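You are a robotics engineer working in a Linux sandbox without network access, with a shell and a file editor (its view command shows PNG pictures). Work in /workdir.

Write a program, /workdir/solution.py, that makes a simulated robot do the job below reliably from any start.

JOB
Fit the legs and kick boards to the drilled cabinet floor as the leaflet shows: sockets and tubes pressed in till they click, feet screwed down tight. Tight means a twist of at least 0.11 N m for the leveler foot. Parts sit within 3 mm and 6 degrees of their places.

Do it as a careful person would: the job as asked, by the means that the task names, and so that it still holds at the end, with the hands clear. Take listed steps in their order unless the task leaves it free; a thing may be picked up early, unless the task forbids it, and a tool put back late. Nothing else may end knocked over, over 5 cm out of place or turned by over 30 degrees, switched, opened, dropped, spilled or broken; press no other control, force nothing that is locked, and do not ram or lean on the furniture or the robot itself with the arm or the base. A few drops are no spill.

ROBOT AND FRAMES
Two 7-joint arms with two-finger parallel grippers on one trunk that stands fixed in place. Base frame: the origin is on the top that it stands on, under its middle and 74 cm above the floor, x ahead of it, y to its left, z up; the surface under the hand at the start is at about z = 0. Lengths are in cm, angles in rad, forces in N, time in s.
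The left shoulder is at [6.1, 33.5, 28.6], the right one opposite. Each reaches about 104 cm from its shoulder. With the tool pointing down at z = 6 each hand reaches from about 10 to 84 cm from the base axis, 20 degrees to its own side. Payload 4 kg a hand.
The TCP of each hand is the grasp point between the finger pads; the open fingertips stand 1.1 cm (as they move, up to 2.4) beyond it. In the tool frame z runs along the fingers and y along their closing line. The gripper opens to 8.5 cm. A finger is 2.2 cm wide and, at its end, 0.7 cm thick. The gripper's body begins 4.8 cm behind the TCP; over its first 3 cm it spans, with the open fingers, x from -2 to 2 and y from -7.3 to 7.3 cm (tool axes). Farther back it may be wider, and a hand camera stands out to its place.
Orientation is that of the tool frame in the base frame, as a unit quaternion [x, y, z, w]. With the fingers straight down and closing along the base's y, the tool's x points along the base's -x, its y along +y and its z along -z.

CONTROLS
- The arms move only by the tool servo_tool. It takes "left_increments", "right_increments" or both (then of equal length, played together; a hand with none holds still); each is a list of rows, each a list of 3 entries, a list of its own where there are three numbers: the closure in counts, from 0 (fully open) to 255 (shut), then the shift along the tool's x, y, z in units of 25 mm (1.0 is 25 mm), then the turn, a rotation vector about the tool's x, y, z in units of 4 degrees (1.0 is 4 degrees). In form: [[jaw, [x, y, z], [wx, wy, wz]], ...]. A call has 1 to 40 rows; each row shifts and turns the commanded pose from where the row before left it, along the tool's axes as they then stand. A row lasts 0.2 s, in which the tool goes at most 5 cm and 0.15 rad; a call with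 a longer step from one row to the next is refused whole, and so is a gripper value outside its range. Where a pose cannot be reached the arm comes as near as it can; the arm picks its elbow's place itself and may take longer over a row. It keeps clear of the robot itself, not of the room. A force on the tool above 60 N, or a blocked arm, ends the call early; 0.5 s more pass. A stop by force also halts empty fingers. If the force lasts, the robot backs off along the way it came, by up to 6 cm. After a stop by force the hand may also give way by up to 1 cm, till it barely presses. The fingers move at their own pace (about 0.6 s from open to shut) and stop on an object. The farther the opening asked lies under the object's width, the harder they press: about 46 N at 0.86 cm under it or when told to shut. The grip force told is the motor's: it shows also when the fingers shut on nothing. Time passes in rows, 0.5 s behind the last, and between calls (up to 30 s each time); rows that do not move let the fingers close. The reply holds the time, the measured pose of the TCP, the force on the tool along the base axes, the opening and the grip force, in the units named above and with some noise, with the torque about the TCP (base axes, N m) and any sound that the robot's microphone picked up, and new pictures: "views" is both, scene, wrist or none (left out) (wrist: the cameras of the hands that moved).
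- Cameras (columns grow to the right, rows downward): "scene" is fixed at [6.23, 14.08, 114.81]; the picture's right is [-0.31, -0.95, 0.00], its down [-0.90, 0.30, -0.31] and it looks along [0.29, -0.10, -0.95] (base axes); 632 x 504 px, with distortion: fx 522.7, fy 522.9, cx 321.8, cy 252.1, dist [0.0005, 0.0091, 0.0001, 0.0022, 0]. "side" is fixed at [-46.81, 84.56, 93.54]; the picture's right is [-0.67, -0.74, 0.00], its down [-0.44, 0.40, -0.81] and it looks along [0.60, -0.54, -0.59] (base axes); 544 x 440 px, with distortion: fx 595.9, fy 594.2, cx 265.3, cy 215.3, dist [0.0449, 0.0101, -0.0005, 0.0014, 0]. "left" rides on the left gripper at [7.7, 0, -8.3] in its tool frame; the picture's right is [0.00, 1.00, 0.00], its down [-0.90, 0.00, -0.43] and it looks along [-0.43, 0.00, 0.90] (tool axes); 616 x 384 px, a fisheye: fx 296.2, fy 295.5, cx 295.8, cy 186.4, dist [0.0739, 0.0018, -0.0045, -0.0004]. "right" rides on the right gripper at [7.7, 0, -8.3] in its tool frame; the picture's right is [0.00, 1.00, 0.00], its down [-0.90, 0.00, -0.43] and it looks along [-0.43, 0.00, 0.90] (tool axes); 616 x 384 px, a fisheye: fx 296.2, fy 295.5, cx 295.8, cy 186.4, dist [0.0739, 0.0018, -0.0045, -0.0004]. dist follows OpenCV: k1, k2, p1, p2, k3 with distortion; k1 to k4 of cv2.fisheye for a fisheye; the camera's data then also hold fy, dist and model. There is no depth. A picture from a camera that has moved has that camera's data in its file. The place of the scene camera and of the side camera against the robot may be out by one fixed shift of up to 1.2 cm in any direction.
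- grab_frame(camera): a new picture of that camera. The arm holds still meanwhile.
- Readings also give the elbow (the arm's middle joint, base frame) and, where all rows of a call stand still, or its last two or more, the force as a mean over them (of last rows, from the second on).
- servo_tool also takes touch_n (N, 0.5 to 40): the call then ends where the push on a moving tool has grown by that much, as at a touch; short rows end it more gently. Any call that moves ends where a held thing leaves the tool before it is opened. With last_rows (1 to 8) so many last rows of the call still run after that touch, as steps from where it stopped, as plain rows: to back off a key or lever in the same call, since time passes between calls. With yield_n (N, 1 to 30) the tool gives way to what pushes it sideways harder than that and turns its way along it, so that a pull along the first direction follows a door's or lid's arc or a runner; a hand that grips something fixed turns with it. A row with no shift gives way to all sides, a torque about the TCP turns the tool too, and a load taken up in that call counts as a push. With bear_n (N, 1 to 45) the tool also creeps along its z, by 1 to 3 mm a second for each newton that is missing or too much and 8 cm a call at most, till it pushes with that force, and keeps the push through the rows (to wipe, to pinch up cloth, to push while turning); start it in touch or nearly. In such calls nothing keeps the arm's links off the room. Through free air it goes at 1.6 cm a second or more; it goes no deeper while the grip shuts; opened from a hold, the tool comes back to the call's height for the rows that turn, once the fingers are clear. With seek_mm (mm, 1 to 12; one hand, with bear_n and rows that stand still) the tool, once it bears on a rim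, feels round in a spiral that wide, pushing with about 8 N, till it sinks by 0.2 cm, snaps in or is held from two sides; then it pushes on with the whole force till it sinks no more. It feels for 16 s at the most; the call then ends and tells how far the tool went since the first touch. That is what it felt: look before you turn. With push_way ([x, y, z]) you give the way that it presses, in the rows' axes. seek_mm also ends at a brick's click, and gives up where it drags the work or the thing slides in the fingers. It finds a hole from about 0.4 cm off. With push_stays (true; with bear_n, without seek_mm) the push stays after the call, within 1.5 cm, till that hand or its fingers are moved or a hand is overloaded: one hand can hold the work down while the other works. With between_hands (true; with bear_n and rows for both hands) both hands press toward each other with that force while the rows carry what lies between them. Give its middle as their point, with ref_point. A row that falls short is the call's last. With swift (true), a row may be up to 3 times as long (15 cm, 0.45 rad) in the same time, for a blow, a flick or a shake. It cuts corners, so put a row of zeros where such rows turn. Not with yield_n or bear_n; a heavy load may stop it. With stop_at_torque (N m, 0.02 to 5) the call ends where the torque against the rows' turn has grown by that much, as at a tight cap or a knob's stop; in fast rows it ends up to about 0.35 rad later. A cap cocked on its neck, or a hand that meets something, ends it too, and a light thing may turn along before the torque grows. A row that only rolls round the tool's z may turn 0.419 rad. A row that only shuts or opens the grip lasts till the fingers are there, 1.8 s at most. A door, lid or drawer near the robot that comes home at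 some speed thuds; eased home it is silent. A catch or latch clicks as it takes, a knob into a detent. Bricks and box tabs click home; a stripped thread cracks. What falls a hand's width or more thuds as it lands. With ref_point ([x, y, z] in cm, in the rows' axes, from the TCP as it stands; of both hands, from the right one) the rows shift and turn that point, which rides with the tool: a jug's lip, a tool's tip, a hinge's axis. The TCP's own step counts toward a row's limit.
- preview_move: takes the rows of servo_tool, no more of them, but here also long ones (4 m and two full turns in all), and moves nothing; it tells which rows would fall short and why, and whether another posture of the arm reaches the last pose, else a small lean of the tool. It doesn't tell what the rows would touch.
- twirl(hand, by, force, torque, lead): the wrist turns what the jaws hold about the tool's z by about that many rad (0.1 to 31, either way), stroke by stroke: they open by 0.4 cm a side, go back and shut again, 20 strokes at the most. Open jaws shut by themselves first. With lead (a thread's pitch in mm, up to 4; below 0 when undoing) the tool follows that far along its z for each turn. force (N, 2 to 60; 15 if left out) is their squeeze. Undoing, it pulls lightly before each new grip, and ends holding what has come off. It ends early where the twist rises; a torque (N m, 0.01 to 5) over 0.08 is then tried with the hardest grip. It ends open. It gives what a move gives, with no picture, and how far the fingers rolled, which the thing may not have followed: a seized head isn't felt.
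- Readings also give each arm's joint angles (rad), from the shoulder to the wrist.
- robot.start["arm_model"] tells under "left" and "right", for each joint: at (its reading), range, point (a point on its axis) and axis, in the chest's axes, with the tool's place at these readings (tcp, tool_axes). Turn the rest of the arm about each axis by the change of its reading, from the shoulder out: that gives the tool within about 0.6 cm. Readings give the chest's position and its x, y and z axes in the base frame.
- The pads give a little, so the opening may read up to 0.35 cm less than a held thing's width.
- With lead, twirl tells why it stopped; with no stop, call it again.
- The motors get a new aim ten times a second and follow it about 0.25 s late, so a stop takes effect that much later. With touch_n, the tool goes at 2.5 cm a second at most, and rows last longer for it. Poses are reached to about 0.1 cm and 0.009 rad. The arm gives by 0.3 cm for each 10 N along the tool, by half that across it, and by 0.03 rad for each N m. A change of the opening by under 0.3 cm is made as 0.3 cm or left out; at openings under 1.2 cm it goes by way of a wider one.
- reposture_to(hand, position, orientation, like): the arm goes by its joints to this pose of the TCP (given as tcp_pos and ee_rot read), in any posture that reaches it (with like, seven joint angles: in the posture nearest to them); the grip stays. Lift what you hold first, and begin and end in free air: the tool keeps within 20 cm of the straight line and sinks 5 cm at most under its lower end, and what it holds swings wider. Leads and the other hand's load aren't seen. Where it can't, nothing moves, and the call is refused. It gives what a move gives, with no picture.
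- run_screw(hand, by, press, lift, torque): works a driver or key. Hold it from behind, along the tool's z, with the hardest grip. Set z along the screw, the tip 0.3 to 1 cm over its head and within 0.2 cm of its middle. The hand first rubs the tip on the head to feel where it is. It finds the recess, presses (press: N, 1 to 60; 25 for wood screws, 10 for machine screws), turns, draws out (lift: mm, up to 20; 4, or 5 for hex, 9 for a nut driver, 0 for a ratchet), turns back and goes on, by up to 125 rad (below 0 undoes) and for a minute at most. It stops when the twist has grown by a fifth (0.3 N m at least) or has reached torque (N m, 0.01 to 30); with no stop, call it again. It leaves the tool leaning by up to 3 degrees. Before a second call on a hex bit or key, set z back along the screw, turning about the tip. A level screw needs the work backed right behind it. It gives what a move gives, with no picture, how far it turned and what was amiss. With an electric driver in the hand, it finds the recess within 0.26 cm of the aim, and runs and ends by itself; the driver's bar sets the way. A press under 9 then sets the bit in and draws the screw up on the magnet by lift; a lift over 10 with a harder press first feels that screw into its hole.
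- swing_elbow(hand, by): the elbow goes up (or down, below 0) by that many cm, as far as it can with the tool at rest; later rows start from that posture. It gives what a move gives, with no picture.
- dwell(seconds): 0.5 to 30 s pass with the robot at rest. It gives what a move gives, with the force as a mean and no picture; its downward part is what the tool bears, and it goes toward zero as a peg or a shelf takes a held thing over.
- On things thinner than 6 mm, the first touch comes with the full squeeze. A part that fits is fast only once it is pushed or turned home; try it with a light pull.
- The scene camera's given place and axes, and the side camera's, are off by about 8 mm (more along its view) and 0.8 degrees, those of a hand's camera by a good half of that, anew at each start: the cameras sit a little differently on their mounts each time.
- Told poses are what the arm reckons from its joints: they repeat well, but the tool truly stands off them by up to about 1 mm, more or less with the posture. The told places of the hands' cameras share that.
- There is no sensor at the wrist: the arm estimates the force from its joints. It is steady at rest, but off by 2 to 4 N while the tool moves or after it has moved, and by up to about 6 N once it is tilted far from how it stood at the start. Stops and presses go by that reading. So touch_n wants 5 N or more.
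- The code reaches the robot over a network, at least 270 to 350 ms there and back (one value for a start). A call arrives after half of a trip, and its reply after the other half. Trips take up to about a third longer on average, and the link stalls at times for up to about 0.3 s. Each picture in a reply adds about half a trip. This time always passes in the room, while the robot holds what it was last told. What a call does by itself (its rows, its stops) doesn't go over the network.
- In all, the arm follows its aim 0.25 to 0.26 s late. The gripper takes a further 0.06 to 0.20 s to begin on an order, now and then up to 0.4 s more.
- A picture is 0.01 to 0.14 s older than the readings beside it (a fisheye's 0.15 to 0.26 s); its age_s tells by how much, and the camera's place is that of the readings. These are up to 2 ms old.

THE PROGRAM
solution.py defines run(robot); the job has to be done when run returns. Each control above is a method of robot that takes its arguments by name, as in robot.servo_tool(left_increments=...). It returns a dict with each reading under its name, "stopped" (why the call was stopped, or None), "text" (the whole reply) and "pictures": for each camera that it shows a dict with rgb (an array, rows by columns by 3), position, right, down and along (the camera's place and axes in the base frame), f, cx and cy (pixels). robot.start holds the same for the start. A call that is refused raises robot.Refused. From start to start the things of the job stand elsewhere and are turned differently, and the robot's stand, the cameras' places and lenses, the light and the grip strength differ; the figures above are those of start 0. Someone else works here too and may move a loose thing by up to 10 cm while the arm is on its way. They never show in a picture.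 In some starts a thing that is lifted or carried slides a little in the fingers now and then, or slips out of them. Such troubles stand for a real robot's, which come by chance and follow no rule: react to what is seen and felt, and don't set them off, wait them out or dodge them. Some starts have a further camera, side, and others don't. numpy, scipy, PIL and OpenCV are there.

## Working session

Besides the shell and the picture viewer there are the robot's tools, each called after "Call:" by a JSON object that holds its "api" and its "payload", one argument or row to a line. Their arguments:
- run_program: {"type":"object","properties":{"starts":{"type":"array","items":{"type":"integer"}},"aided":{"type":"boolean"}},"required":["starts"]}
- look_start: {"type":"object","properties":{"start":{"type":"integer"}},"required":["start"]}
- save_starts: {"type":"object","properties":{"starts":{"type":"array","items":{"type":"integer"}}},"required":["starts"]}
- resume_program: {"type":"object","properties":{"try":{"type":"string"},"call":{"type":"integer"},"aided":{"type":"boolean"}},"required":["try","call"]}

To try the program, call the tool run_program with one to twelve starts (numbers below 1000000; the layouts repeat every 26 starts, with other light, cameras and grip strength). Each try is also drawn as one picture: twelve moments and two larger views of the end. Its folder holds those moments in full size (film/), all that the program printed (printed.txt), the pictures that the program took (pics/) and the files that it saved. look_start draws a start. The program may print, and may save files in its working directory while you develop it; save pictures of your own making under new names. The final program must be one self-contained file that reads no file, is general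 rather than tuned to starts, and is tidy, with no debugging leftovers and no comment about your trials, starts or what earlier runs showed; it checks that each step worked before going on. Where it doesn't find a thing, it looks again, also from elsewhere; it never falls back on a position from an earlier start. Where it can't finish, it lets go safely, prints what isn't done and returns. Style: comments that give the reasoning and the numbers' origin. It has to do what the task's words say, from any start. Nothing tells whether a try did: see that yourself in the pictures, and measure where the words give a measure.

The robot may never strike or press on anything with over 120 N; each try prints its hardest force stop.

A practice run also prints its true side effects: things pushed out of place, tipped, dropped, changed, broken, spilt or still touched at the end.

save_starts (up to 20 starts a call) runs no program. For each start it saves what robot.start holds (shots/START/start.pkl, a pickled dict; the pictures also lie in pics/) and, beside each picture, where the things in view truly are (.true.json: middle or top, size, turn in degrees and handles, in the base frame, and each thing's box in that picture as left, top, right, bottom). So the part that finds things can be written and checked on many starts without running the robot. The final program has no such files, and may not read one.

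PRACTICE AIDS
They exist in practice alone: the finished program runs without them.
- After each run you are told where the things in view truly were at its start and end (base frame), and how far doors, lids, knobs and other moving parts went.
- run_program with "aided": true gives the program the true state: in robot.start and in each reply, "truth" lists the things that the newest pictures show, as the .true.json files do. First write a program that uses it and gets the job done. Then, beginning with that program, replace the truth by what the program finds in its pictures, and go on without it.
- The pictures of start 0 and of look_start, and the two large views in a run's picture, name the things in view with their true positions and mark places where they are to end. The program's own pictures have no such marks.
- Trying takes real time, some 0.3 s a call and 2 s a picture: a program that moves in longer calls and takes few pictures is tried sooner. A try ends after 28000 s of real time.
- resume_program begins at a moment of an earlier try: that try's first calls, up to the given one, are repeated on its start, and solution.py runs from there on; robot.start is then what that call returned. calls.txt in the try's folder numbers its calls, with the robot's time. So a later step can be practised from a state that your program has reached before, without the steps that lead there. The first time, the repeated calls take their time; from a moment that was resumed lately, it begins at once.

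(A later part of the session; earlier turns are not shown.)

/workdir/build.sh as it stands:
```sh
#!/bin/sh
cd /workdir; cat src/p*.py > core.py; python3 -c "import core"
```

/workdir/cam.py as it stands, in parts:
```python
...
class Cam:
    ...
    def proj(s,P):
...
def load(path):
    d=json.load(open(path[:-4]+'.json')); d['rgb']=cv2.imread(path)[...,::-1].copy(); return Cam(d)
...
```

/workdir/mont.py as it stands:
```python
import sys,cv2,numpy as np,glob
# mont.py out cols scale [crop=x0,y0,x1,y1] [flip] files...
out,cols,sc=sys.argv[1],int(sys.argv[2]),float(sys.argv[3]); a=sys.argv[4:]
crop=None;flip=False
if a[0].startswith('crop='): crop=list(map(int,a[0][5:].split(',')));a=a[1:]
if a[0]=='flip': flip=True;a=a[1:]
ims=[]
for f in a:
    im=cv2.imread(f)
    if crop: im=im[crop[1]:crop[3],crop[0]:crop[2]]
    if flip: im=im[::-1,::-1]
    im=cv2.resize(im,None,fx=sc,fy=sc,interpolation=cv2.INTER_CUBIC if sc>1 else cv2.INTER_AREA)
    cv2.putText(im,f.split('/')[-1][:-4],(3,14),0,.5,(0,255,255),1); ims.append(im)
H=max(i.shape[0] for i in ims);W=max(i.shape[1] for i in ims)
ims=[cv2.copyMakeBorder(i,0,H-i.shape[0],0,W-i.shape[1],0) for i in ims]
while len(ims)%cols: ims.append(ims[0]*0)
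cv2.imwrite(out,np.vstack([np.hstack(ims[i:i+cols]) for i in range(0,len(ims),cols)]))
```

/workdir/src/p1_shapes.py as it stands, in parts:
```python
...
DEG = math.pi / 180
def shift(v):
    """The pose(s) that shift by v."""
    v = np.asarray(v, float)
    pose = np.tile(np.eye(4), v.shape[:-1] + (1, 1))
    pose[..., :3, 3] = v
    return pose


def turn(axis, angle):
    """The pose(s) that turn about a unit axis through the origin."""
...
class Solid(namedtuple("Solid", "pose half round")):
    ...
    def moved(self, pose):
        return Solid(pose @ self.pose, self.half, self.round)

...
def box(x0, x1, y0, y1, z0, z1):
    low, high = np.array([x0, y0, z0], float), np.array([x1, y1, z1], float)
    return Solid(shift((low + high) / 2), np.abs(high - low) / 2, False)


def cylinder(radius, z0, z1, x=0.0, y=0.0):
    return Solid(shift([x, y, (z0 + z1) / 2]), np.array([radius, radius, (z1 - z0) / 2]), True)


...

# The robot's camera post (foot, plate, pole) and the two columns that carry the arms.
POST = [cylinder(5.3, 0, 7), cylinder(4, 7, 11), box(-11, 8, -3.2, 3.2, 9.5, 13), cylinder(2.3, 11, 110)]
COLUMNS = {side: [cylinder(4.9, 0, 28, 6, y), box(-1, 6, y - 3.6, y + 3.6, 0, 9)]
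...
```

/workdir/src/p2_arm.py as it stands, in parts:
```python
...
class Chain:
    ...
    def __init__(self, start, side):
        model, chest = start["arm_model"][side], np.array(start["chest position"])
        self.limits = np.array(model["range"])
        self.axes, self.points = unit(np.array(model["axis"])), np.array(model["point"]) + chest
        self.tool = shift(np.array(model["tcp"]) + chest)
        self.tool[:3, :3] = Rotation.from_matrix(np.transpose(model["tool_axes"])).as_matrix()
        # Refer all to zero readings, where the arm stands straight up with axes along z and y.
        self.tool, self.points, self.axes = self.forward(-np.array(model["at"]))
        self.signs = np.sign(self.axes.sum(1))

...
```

View /workdir/start0/pics/000_scene.png

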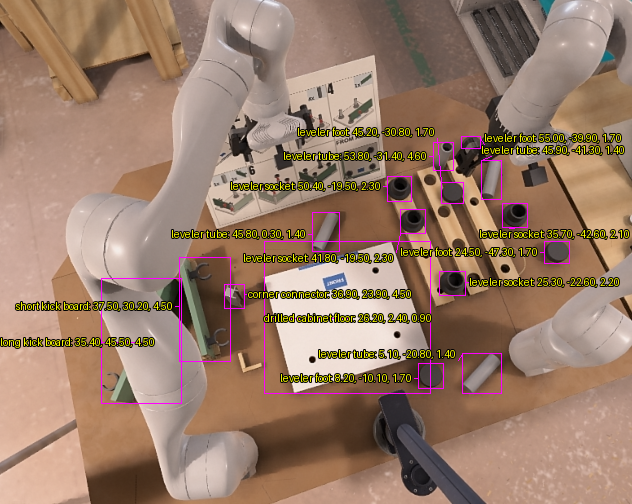

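View /workdir/start0/pics/000_side.png

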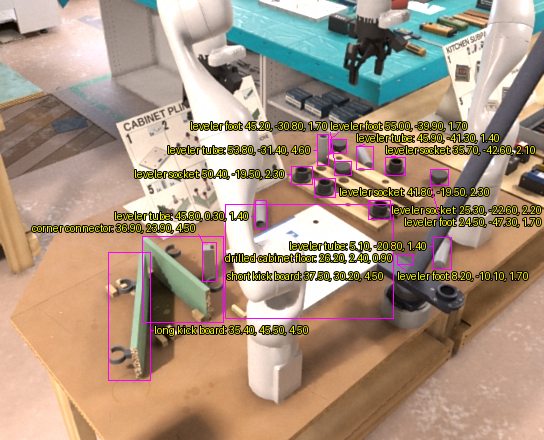

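```bash
cd /workdir && cat shots/0/pics/000_scene.true.json | head -c 5000; echo; cat shots/0/pics/000_scene.json; ls runs/*/pics | head -150; cat survey.py survey2.py
```

```text
{"time_s": 0.0, "things": [{"name": "drilled cabinet floor", "centre": [26.2, 2.4, 0.9], "size": [30.0, 26.0, 1.8], "yaw": 88.0, "tilt": 0, "foot_top_z": [0.0, 1.8], "box": [264, 241, 430, 393]}, {"name": "long kick board", "centre": [35.4, 45.5, 4.5], "size": [27.2, 5.9, 9.0], "yaw": -36.0, "tilt": 0, "foot_top_z": [0.0, 9.0], "box": [101, 278, 181, 403]}, {"name": "short kick board", "centre": [37.5, 30.2, 4.5], "size": [23.2, 5.9, 9.0], "yaw": 180.0, "tilt": 0, "foot_top_z": [0.0, 9.0], "box": [179, 257, 230, 361]}, {"name": "corner connector", "centre": [36.9, 23.9, 4.5], "size": [2.6, 2.6, 9.0], "yaw": -124.0, "tilt": 0, "foot_top_z": [0.0, 9.0], "box": [224, 284, 244, 308]}, {"name": "leveler socket", "centre": [25.3, -22.6, 2.2], "size": [5.6, 5.6, 4.2], "yaw": 46.0, "tilt": 4, "foot_top_z": [-0.1, 4.6], "box": [439, 271, 465, 295]}, {"name": "leveler socket", "centre": [35.7, -42.6, 2.1], "size": [5.6, 5.6, 4.2], "yaw": 89.0, "tilt": 0, "foot_top_z": [0.0, 4.2], "box": [502, 203, 527, 227]}, {"name": "leveler socket", "centre": [41.8, -19.5, 2.3], "size": [5.6, 5.6, 4.2], "yaw": -90.0, "tilt": 0, "foot_top_z": [0.2, 4.4], "box": [400, 209, 425, 233]}, {"name": "leveler socket", "centre": [50.4, -19.5, 2.3], "size": [5.6, 5.6, 4.2], "yaw": -90.0, "tilt": 0, "foot_top_z": [0.2, 4.4], "box": [387, 176, 411, 201]}, {"name": "leveler tube", "centre": [5.1, -20.8, 1.4], "size": [2.8, 2.8, 9.1], "yaw": -64.0, "tilt": 90, "foot_top_z": [0.0, 2.8], "box": [462, 353, 501, 393]}, {"name": "leveler tube", "centre": [45.8, 0.3, 1.4], "size": [2.8, 2.8, 9.1], "yaw": 138.0, "tilt": 90, "foot_top_z":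 [0.0, 2.8], "box": [312, 212, 339, 251]}, {"name": "leveler tube", "centre": [45.9, -41.3, 1.4], "size": [2.8, 2.8, 9.1], "yaw": -36.0, "tilt": 90, "foot_top_z": [0.0, 2.8], "box": [481, 160, 501, 199]}, {"name": "leveler tube", "centre": [53.8, -31.4, 4.6], "size": [2.8, 2.8, 9.1], "yaw": 49.0, "tilt": 0, "foot_top_z": [0.0, 9.1], "box": [433, 142, 453, 170]}, {"name": "leveler foot", "centre": [55.0, -39.9, 1.7], "size": [4.8, 4.8, 3.4], "yaw": -106.0, "tilt": 0, "foot_top_z": [0.0, 3.4], "box": [461, 136, 480, 148]}, {"name": "leveler foot", "centre": [45.2, -30.8, 1.7], "size": [4.8, 4.8, 3.4], "yaw": 144.0, "tilt": 4, "foot_top_z": [-0.2, 3.6], "box": [441, 182, 463, 203]}, {"name": "leveler foot", "centre": [8.2, -10.1, 1.7], "size": [4.8, 4.8, 3.4], "yaw": -164.0, "tilt": 0, "foot_top_z": [0.0, 3.4], "box": [418, 363, 443, 388]}, {"name": "leveler foot", "centre": [24.5, -47.3, 1.7], "size": [4.8, 4.8, 3.4], "yaw": 69.0, "tilt": 0, "foot_top_z": [0.0, 3.4], "box": [544, 241, 569, 263]}]}
{"position": [6.23, 14.08, 114.81], "right": [-0.3129, -0.9498, 0.0], "down": [-0.9028, 0.2975, -0.3105], "along": [0.2949, -0.0972, -0.9506], "f": 522.7, "cx": 321.8, "cy": 252.1, "fy": 522.9, "dist": [0.0005, 0.0091, 0.0001, 0.0022, 0], "model": "radial", "age_s": 0.039}runs/003_start0/pics:
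000_left.json
000_left.png
000_right.json
000_right.png
000_scene.json
000_scene.png
000_side.json
000_side.png
001_left.json
001_left.png
002_left.json
002_left.png
003_left.json
003_left.png
005_left.json
005_left.png
006_left.json
006_left.png
007_left.json
007_left.png
009_left.json
009_left.png
013_left.json
013_left.png
017_left.json
017_left.png
020_left.json
020_left.png
024_left.json
024_left.png
028_left.json
028_left.png
032_right.json
032_right.png
036_right.json
036_right.png
040_right.json
040_right.png
044_right.json
044_right.png
048_right.json
048_right.png
050_scene.json
050_scene.png

runs/004_start0/pics:
000_left.json
000_left.png
000_right.json
000_right.png
000_scene.json
000_scene.png
000_side.json
000_side.png
021_right.json
021_right.png
027_right.json
027_right.png
034_right.json
034_right.png
040_right.json
040_right.png
046_right.json
046_right.png
047_right.json
047_right.png
049_right.json
049_right.png
050_right.json
050_right.png
051_right.json
051_right.png
053_side.json
053_side.png
054_right.json
054_right.png
055_right.json
055_right.png
056_right.json
056_right.png
058_scene.json
058_scene.png
060_scene.json
060_scene.png
062_scene.json
062_scene.png
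064_scene.json
064_scene.png
066_scene.json
066_scene.png
069_right.json
069_right.png
070_scene.json
070_scene.png
072_right.json
072_right.png
074_right.json
074_right.png
075_right.json
075_right.png
076_right.json
076_right.png
078_right.json
078_right.png
079_right.json
079_right.png
081_scene.json
081_scene.png
083_scene.json
083_scene.png
085_scene.json
085_scene.png
087_scene.json
087_scene.png
089_scene.json
089_scene.png
091_right.json
091_right.png
092_scene.json
092_scene.png
094_right.json
094_right.png
095_right.json
095_right.png
097_right.json
097_right.png
098_right.json
098_right.png
099_right.json
099_right.png
100_right.json
100_right.png
102_side.json
102_side.png
105_side.json
105_side.png
108_side.json
108_side.png
111_side.json
111_side.png

runs/006_start0/pics:
000_left.json
000_left.png
000_right.json
000_right.png
000_scene.json
000_scene.png
000_side.json
import pickle,cv2,numpy as np,json,glob,os
for i in range(26):
    s=pickle.load(open(f'shots/{i}/start.pkl','rb'))
    th={}
    for f in glob.glob(f'shots/{i}/pics/*.true.json'):
        for t in json.load(open(f))['things']:
            th[(t['name'],tuple(t['centre']))]=t
    print('== start',i,list(s['pictures']),'L',s['left_tcp_pos'],'R',s['right_tcp_pos'],'chest',s['chest position'], len(th))
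    for k in sorted(th):
        t=th[k]; print('   ',t['name'].replace('leveler ',''),t['centre'],'yaw',t['yaw'],'tilt',t['tilt'],t['foot_top_z'], t['size'] if 'lev' not in t['name'] or i<3 else '', {a:b for a,b in t.items() if a not in('name','centre','yaw','tilt','foot_top_z','size','box')} or '')
import pickle,cv2,numpy as np,json,glob,os,sys
for i in range(13,26):
    s=pickle.load(open(f'shots/{i}/start.pkl','rb'))
    th={}
    for f in glob.glob(f'shots/{i}/pics/*.true.json'):
        for t in json.load(open(f))['things']:
            th[(t['name'],tuple(t['centre']))]=t
    o=f"== {i} {'side' in s['pictures']} n={len(th)}"
    last=None
    for k in sorted(th):
        t=th[k]; n=t['name'].replace('leveler ','').split()[0]
        if n!=last: o+=f' |{n}'
        last=n
        o+=f" ({t['centre'][0]:.0f},{t['centre'][1]:.0f}"+(f",y{t['yaw']:.0f}" if n not in('foot','socket') else '')+(f",t{t['tilt']}" if t['tilt']>7 else '')+')'
    print(o)
```

```bash
cd /workdir && python3 - <<'E'
import pickle,glob,json,numpy as np
for i in list(range(26))+[26,27,37,40,63]:
    s=pickle.load(open(f'shots/{i}/start.pkl','rb'))
    p=s['pictures']
    print(i,'scene',p['scene']['position'],p['scene']['rgb'].shape,round(p['scene']['f']),'side',p['side']['position'] if 'side' in p else None)
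E
python3 mont.py v/a.png 4 0.62 shots/{1,2,3,5,7,9,10,13,15,16,20,22}/pics/000_scene.png
```

```text
0 scene [  6.23  14.08 114.81] (504, 632, 3) 523 side [-46.81  84.56  93.54]
1 scene [ 16.78  13.52 128.15] (504, 632, 3) 430 side [-145.53 -230.52   91.65]
2 scene [  2.77  27.02 111.  ] (504, 632, 3) 434 side [-52.37  76.33  99.15]
3 scene [-12.37  13.23 113.73] (504, 632, 3) 495 side [-11.72 -97.15 104.03]
4 scene [-10.06  -5.63 113.27] (504, 632, 3) 648 side [126.68  14.92 111.38]
5 scene [  0.53  -4.92 117.01] (504, 632, 3) 496 side [-32.32  63.87  85.3 ]
6 scene [  4.23  12.59 113.35] (504, 632, 3) 558 side [ 30.59 -72.54  67.75]
7 scene [ -8.53   6.02 115.5 ] (504, 632, 3) 505 side [  -8.25 -109.06  105.59]
8 scene [ 11.59   5.23 107.47] (504, 632, 3) 432 side [-53.56  28.78 105.43]
9 scene [ -8.04 -12.83 109.25] (504, 632, 3) 488 side [130.5  -13.68  85.42]
10 scene [ -4.12  -4.79 120.26] (504, 632, 3) 631 side [ 80.22 -51.43  93.99]
11 scene [-16.65  -5.48 146.22] (504, 632, 3) 681 side [ -7.93 -98.38  64.01]
12 scene [ -0.9    9.66 119.4 ] (504, 632, 3) 510 side [-34.23  56.68  89.75]
13 scene [ 16.     2.5  114.16] (504, 632, 3) 449 side [  5.36 -89.3   75.49]
14 scene [ 53.28 -37.91 115.3 ] (504, 632, 3) 471 side [ -53.81 -100.71   99.99]
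15 scene [  0.94  20.13 117.85] (504, 632, 3) 469 side [ -73.76 -172.81  135.63]
16 scene [  7.8   31.91 115.59] (504, 632, 3) 480 side [102.79  19.82  82.87]
17 scene [ 53.87  27.66 117.3 ] (504, 632, 3) 405 side [-63.65 118.98 128.25]
18 scene [-15.54  -0.21 112.7 ] (504, 632, 3) 390 side [ 77.43 123.54  91.89]
19 scene [ 33.27  12.82 118.54] (504, 632, 3) 456 side [-34.82  66.85  80.69]
20 scene [ -2.26  -4.91 121.98] (504, 632, 3) 635 side [ -33.47 -110.83   90.36]
21 scene [  1.98   1.51 120.23] (504, 632, 3) 419 side [ -17.08 -125.33   90.63]
22 scene [ -9.04   8.7  110.42] (504, 632, 3) 480 side [ -63.01 -102.48  117.15]
23 scene [ -8.15 -13.65 116.88] (504, 632, 3) 645 side [73.31 53.62 99.84]
24 scene [  1.94   1.15 114.66] (504, 632, 3) 519 side [ 92.98 -11.67  82.61]
25 scene [ 41.39   4.94 113.24] (504, 632, 3) 553 side [ -68.2  -153.47  136.09]
26 scene [ 28.37  -5.39 117.91] (504, 632, 3) 363 side [-49.33  80.66  95.05]
27 scene [-19.08  15.08 122.3 ] (504, 632, 3) 558 side [-29.42 -42.44 106.59]
37 scene [ -1.86   7.42 112.23] (504, 632, 3) 493 side [ 79.04 -69.87  70.24]
40 scene [ 61.28  10.58 148.84] (504, 632, 3) 648 side [-45.65  56.47 115.63]
63 scene [ -4.88   5.8  110.83] (504, 632, 3) 530 side [-43.83  44.23  66.55]
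```

View /workdir/v/a.png

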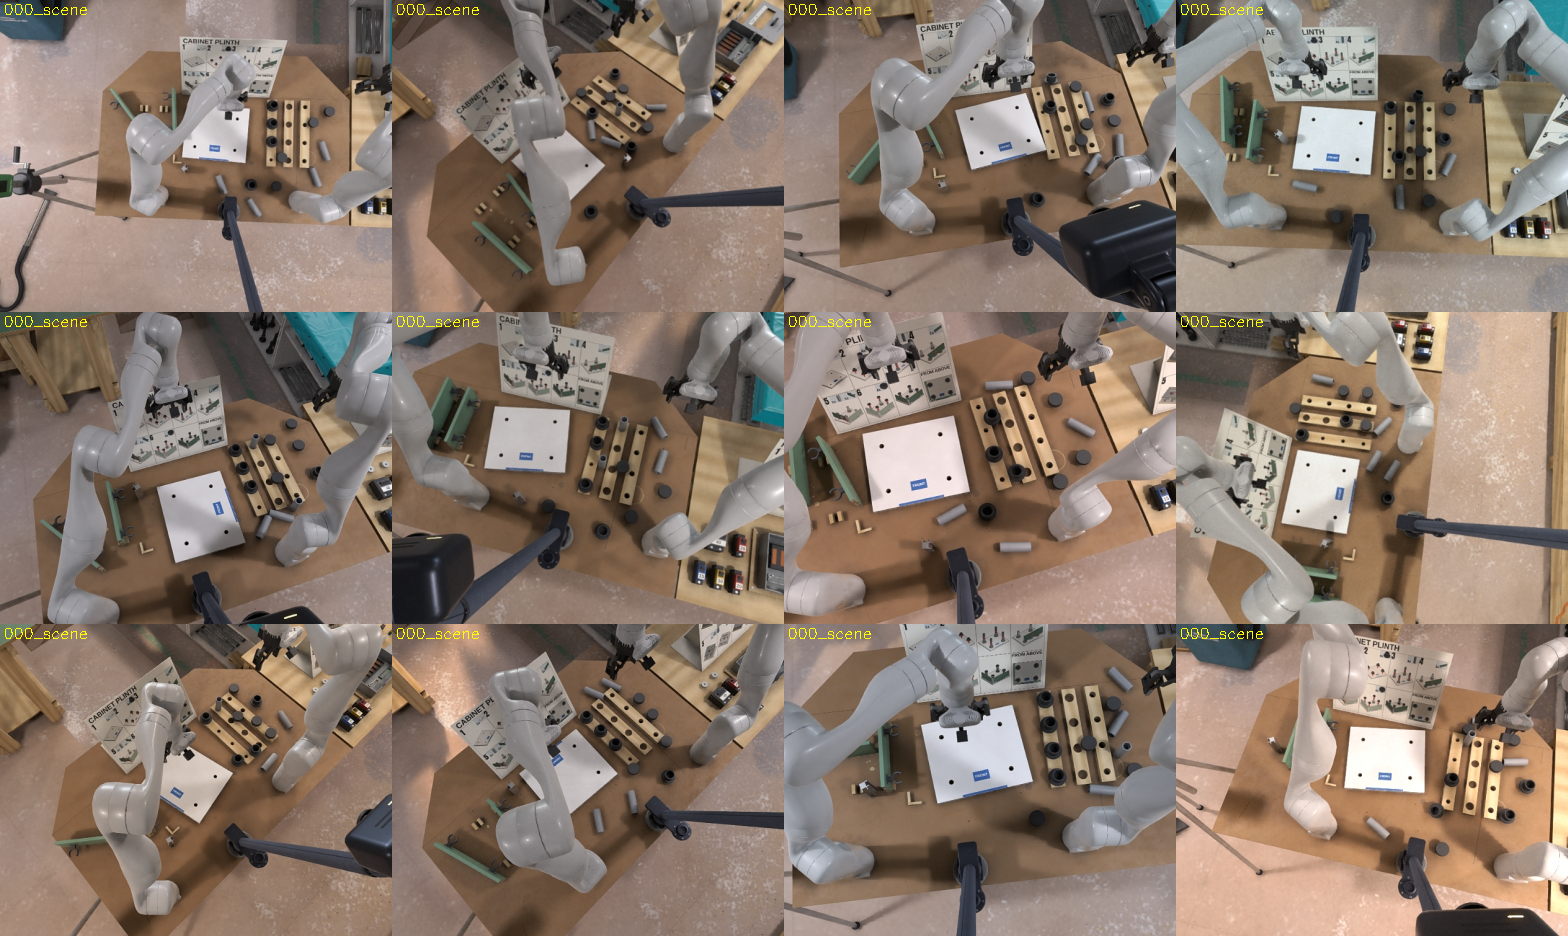

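```bash
cd /workdir && cat > /tmp/pole.py <<'E'
from cam import *
ims=[]
for i,n in [(3,'side'),(7,'side'),(11,'side'),(13,'side'),(20,'side'),(21,'side'),(18,'side'),(14,'scene')]:
    c=load(f'shots/{i}/pics/000_{n}.png'); im=c.rgb[...,::-1].copy()
    for x in range(-30,11,5):
        for z in range(10,100,10):
            u,v=c.proj([x,0,z]); cv2.circle(im,(int(u),int(v)),1,(0,255,255) if x else (0,0,255),-1)
            if x==-30: cv2.putText(im,str(z),(int(u),int(v)),0,.4,(0,255,255))
    ims.append(cv2.resize(im,(544,440)))
cv2.imwrite('v/a.png',np.vstack([np.hstack(ims[:3]),np.hstack(ims[3:6])]))
E
PYTHONPATH=. python3 /tmp/pole.py
```

```text
Traceback (most recent call last):
  File "/tmp/pole.py", line 1, in <module>
    from cam import *
  File "/workdir/cam.py", line 1, in <module>
    import numpy as np, cv2, json
ModuleNotFoundError: No module named 'cv2'
```

View /workdir/v/a.png

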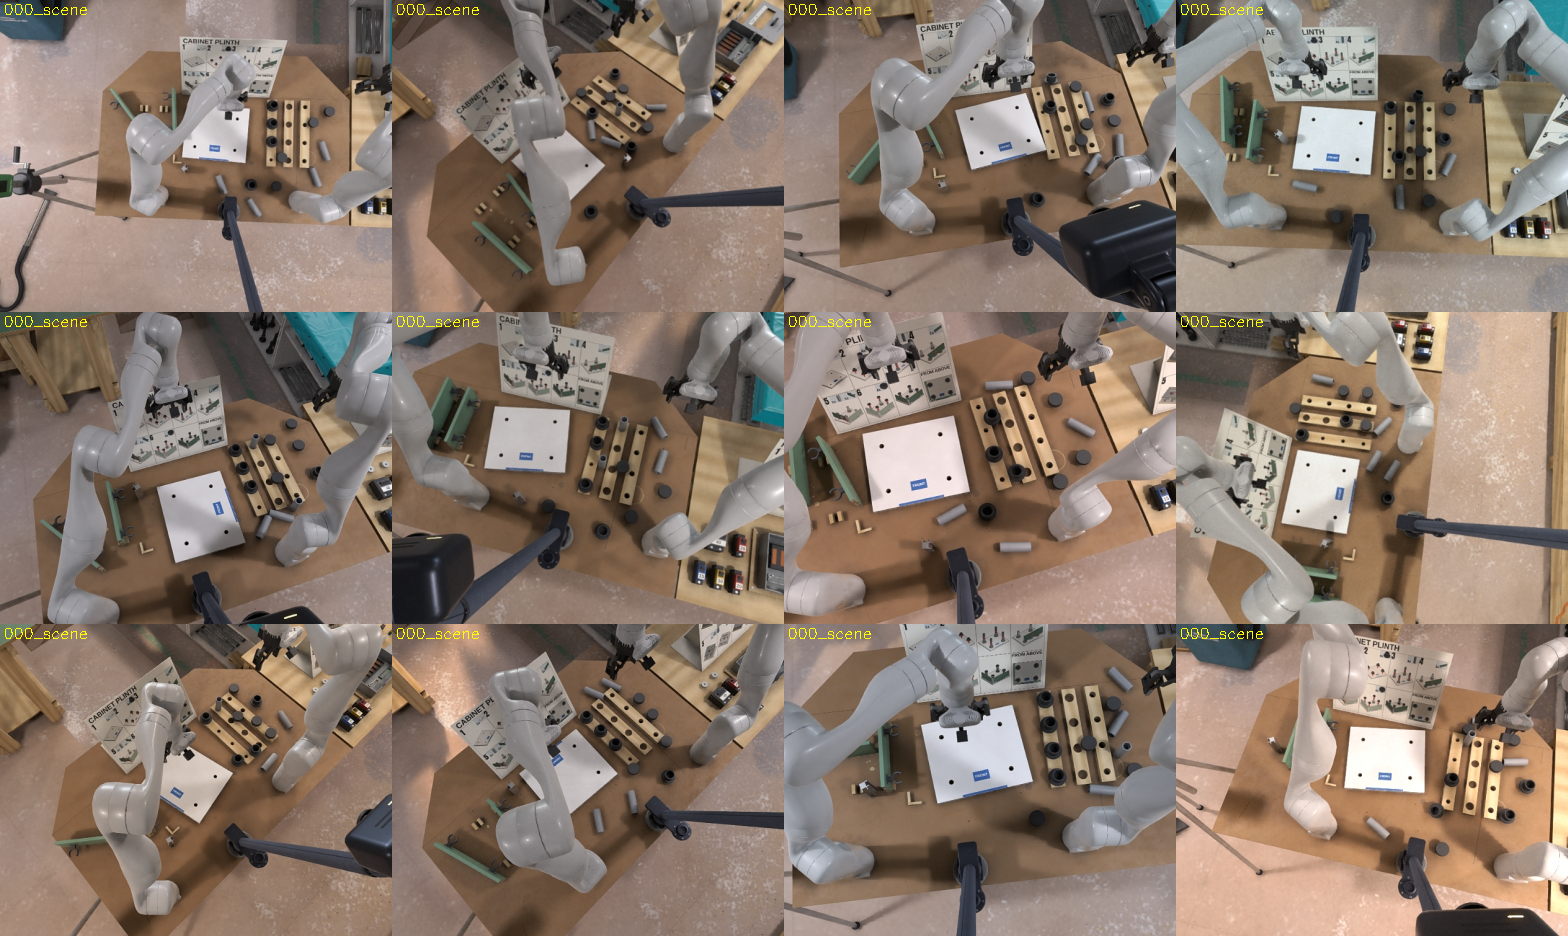

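```bash
cd /workdir && echo $PYTHONPATH && python3 - < /tmp/pole.py
```

```text
(no output)
```

View /workdir/v/a.png

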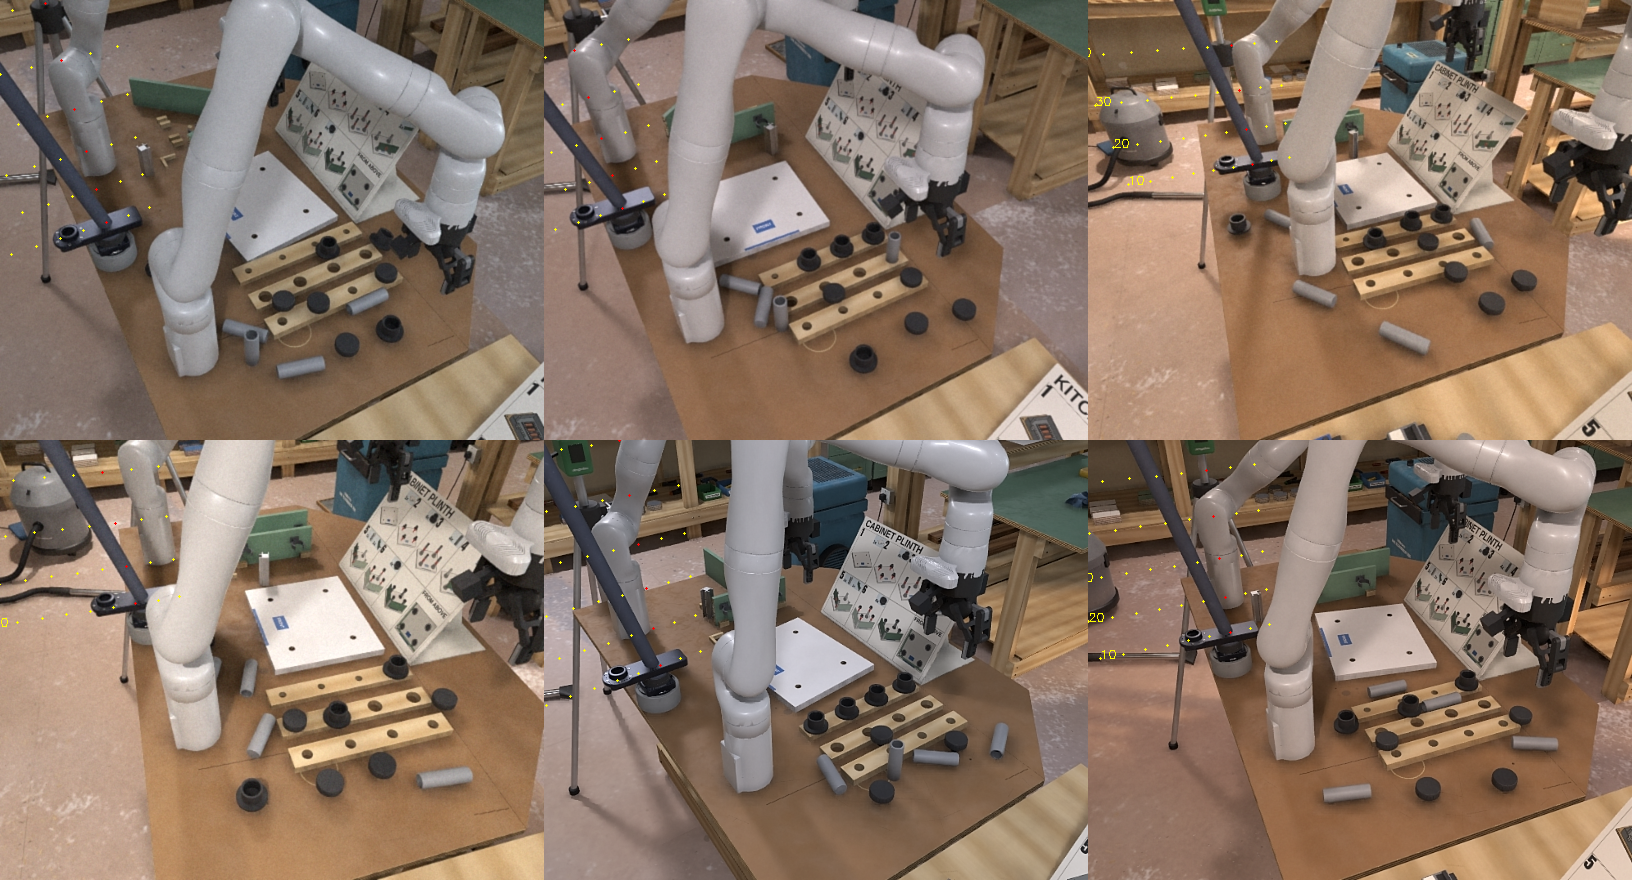

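```bash
cd /workdir && python3 - <<'E'
import re
s=open('src/p1_shapes.py').read()
s=s.replace("""POST = [cylinder(5.3, 0, 7), cylinder(4, 7, 11), box(-11, 8, -3.2, 3.2, 9.5, 13), cylinder(2.3, 11, 110)]""",
"""POST = [cylinder(5.3, 0, 7), cylinder(4, 7, 11), box(-13, 8, -3.2, 3.2, 9, 13),
        cylinder(2.4, 0, 100).moved(shift([0, 0, 11]) @ turn(Y, -15.5 * DEG))]""")
s=s.replace("(foot, plate, pole)","(foot, plate, leaning pole)")
open('src/p1_shapes.py','w').write(s)
E
./build.sh; cat > layouts.py <<'E'
import glob,json
def layout(i):
    th={}
    for f in glob.glob('/workdir/shots/*/pics/*.true.json'):
        if int(f.split('/')[3])%26!=i%26: continue
        for t in json.load(open(f))['things']: th[(t['name'],round(t['centre'][0]/1.5),round(t['centre'][1]/1.5))]=t
    return list(th.values())
E
python3 - <<'E'
import pickle,numpy as np
from layouts import layout
s=pickle.load(open('shots/0/start.pkl','rb'))
print(s['arm_model']['left']['range']); print(s['text'][:1500]); print({k:(v if k!='rgb' else v.shape) for k,v in s['pictures']['left'].items()})
P=[]
for i in range(26):
    L=layout(i); P+=[t['centre'] for t in L]
    f=[t for t in L if 'floor' in t['name']][0]
    s=pickle.load(open(f'shots/{i}/start.pkl','rb'))
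    print(i,len(L),f['centre'],f['yaw'],'L',np.round(s['left_tcp_pos']),'R',np.round(s['right_tcp_pos']), s['left_ee_rot'], s['right_ee_rot'])
P=np.array(P);print(P.min(0),P.max(0))
import cv2
im=np.full((900,1400,3),255,np.uint8)
for p in P: cv2.circle(im,(int(700-p[1]*10),int(750-p[0]*10)),4,(0,0,0),-1)
for y in (33,-33,0): cv2.circle(im,(700-y*10,750-(60 if y else 0)),50,(0,0,255),1)
for x in range(-10,80,10): cv2.putText(im,str(x),(0,750-x*10),0,.5,(255,0,0))
for y in range(-60,70,10): cv2.putText(im,str(y),(700-y*10,890),0,.5,(255,0,0))
cv2.imwrite('v/a.png',cv2.resize(im,None,fx=.6,fy=.6,interpolation=cv2.INTER_AREA))
E
```

```text
[[-3.05433, 3.05433], [-2.19911, 2.19911], [-3.05433, 3.05433], [0.03491, 2.53073], [-3.05433, 3.05433], [-2.04204, 2.04204], [-3.05433, 3.05433]]
t: 0.0
left_tcp_pos: [53.85, 7.58, 30.16]
left_ee_rot: [0.0, 1.0, 0.0, 0.0]
left_contact_force: [0.0, 0.0, 0.0]
left_wrist_torque: [0.0, 0.0, 0.0]
left_gripper_width: 8.51
left_grasp_force: 0.0
left_joint angles: [0.241, 0.625, -0.503, 1.073, 0.286, 1.508, 2.463]
left_elbow: [29.79, 27.79, 62.91]
right_tcp_pos: [37.43, -26.71, 34.04]
right_ee_rot: [0.0, 1.0, 0.0, 0.0]
right_contact_force: [0.0, 0.0, 0.0]
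right_wrist_torque: [0.0, 0.0, 0.0]
right_gripper_width: 8.51
right_grasp_force: 0.1
right_joint angles: [2.089, -0.545, 1.278, 1.752, 0.518, 1.564, 2.279]
right_elbow: [17.4, -51.0, 64.9]
chest position: [-0.02, -0.01, 28.59]
chest axes: [[1.0, 0.0, 0.0], [0.0, 1.0, 0.0], [0.0, 0.0, 1.0]]
{'position': array([46.12,  7.54, 38.47]), 'right': array([-3.0e-04,  1.0e+00, -1.7e-03]), 'down': array([0.9031, 0.001 , 0.4295]), 'along': array([ 0.4295, -0.0014, -0.9031]), 'f': 296.2, 'cx': 295.8, 'cy': 186.4, 'fy': 295.5, 'dist': array([ 0.0739,  0.0018, -0.0045, -0.0004]), 'model': 'fisheye', 'age_s': 0.176, 'rgb': (384, 616, 3)}
0 16 [26.2, 2.4, 0.9] 88.0 L [54.  8. 30.] R [ 37. -27.  34.] [0.0, 1.0, 0.0, 0.0] [0.0, 1.0, 0.0, 0.0]
1 18 [36.4, 7.0, 0.9] -93.0 L [46.  5. 24.] R [ 48. -45.  34.] [0.001, 1.0, -0.001, 0.0] [0.0, 1.0, 0.0, 0.0]
2 16 [37.1, 7.9, 0.9] 177.0 L [54. -6. 30.] R [ 46. -41.  33.] [0.0, 1.0, 0.0, 0.0] [0.0, 1.0, 0.0, 0.001]
3 16 [36.8, -0.9, 0.9] -84.0 L [38. -2. 34.] R [ 44. -51.  24.] [0.0, 1.0, 0.0, 0.0] [0.0, 1.0, 0.0, 0.0]
4 16 [36.0, 20.1, 0.9] -90.0 L [44. 12. 31.] R [ 42. -19.  34.] [0.0, 1.0, 0.0, 0.0] [0.0, 1.0, 0.0, 0.0]
5 16 [36.5, 12.0, 0.9] -93.0 L [51. 20. 25.] R [ 45. -31.  30.] [0.0, 1.0, 0.0, 0.0] [0.001, 1.0, 0.0, 0.001]
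6 16 [38.1, 17.0, 0.9] -97.0 L [46. 29. 31.] R [45. -9. 31.] [0.0, 1.0, 0.0, 0.0] [0.0, 1.0, -0.001, 0.0]
7 16 [29.0, -7.0, 0.9] -2.0 L [54. -5. 33.] R [ 42. -56.  31.] [0.001, 1.0, 0.0, 0.0] [0.001, 1.0, 0.0, -0.001]
8 16 [28.9, -4.4, 0.9] -48.0 L [54. -4. 30.] R [ 51. -56.  24.] [0.0, 1.0, 0.0, 0.0] [0.0, 1.0, 0.0, 0.0]
9 16 [32.2, 21.4, 0.9] -79.0 L [44. 14. 30.] R [ 46. -29.  27.] [0.0, 1.0, 0.0, 0.0] [0.001, 1.0, 0.0, 0.001]
10 16 [37.9, 5.1, 0.9] -95.0 L [54.  2. 29.] R [ 38. -39.  34.] [0.001, 1.0, 0.0, 0.0] [0.0, 1.0, 0.001, 0.0]
11 16 [28.9, -9.1, 0.9] -88.0 L [54. -6. 32.] R [ 42. -63.  26.] [0.0, 1.0, 0.0, 0.0] [0.001, 1.0, 0.0, 0.0]
12 16 [31.6, 6.5, 0.9] -85.0 L [54.  3. 31.] R [ 54. -42.  26.] [0.0, 1.0, 0.0, 0.0] [0.0, 1.0, 0.0, 0.001]
13 16 [38.3, -7.8, 0.9] -91.0 L [54. -4. 31.] R [ 48. -52.  32.] [0.0, 1.0, 0.0, 0.0] [0.001, 1.0, 0.0, 0.0]
14 16 [35.5, -17.0, 0.9] -90.0 L [54. -0. 33.] R [ 42. -44.  31.] [0.0, 1.0, 0.0, 0.0] [0.0, 1.0, 0.0, 0.0]
15 16 [34.6, -3.5, 0.9] -167.0 L [38. -2. 27.] R [ 39. -49.  33.] [0.0, 1.0, 0.0, 0.0] [0.0, 1.0, 0.0, 0.0]
16 16 [37.5, 13.1, 0.9] 87.0 L [42. 18. 32.] R [ 42. -18.  35.] [0.0, 1.0, 0.0, 0.0] [0.001, 1.0, 0.0, -0.001]
17 16 [38.6, 12.4, 0.9] -86.0 L [37.  8. 34.] R [ 48. -26.  24.] [-0.001, 1.0, 0.0, -0.002] [-0.001, 1.0, -0.001, 0.0]
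18 16 [30.7, 13.6, 0.9] 0.0 L [51. 19. 27.] R [ 49. -23.  29.] [0.001, 1.0, 0.0, -0.001] [0.001, 1.0, 0.002, -0.001]
19 16 [33.1, 8.9, 0.9] 99.0 L [37.  8. 35.] R [ 43. -40.  27.] [0.001, 1.0, 0.0, 0.0] [0.001, 1.0, 0.0, 0.0]
20 16 [35.3, -5.5, 0.9] -83.0 L [38. -2. 24.] R [ 37. -52.  33.] [0.0, 1.0, 0.0, 0.0] [0.0, 1.0, 0.0, 0.0]
21 16 [37.4, -2.6, 0.9] -99.0 L [54. -6. 31.] R [ 39. -61.  31.] [0.0, 1.0, 0.0, 0.0] [0.001, 1.0, 0.0, 0.0]
22 16 [36.4, 16.5, 0.9] -81.0 L [51. 37. 28.] R [ 43. -16.  25.] [0.0, 1.0, 0.0, 0.001] [0.0, 1.0, -0.001, 0.001]
23 16 [35.3, 18.6, 0.9] 86.0 L [36. 10. 34.] R [ 47. -27.  33.] [0.0, 1.0, 0.0, -0.001] [0.0, 1.0, 0.0, 0.001]
24 16 [23.6, 12.0, 0.9] -86.0 L [44. 13. 26.] R [ 47. -27.  25.] [0.0, 1.0, 0.0, 0.0] [0.0, 1.0, 0.0, 0.001]
25 16 [38.3, 12.1, 0.9] -90.0 L [54.  6. 34.] R [ 46. -29.  32.] [-0.001, 1.0, -0.001, 0.0] [0.001, 1.0, -0.001, 0.001]
[ -8.6 -66.4   0.9] [70.2 64.3  4.6]
```

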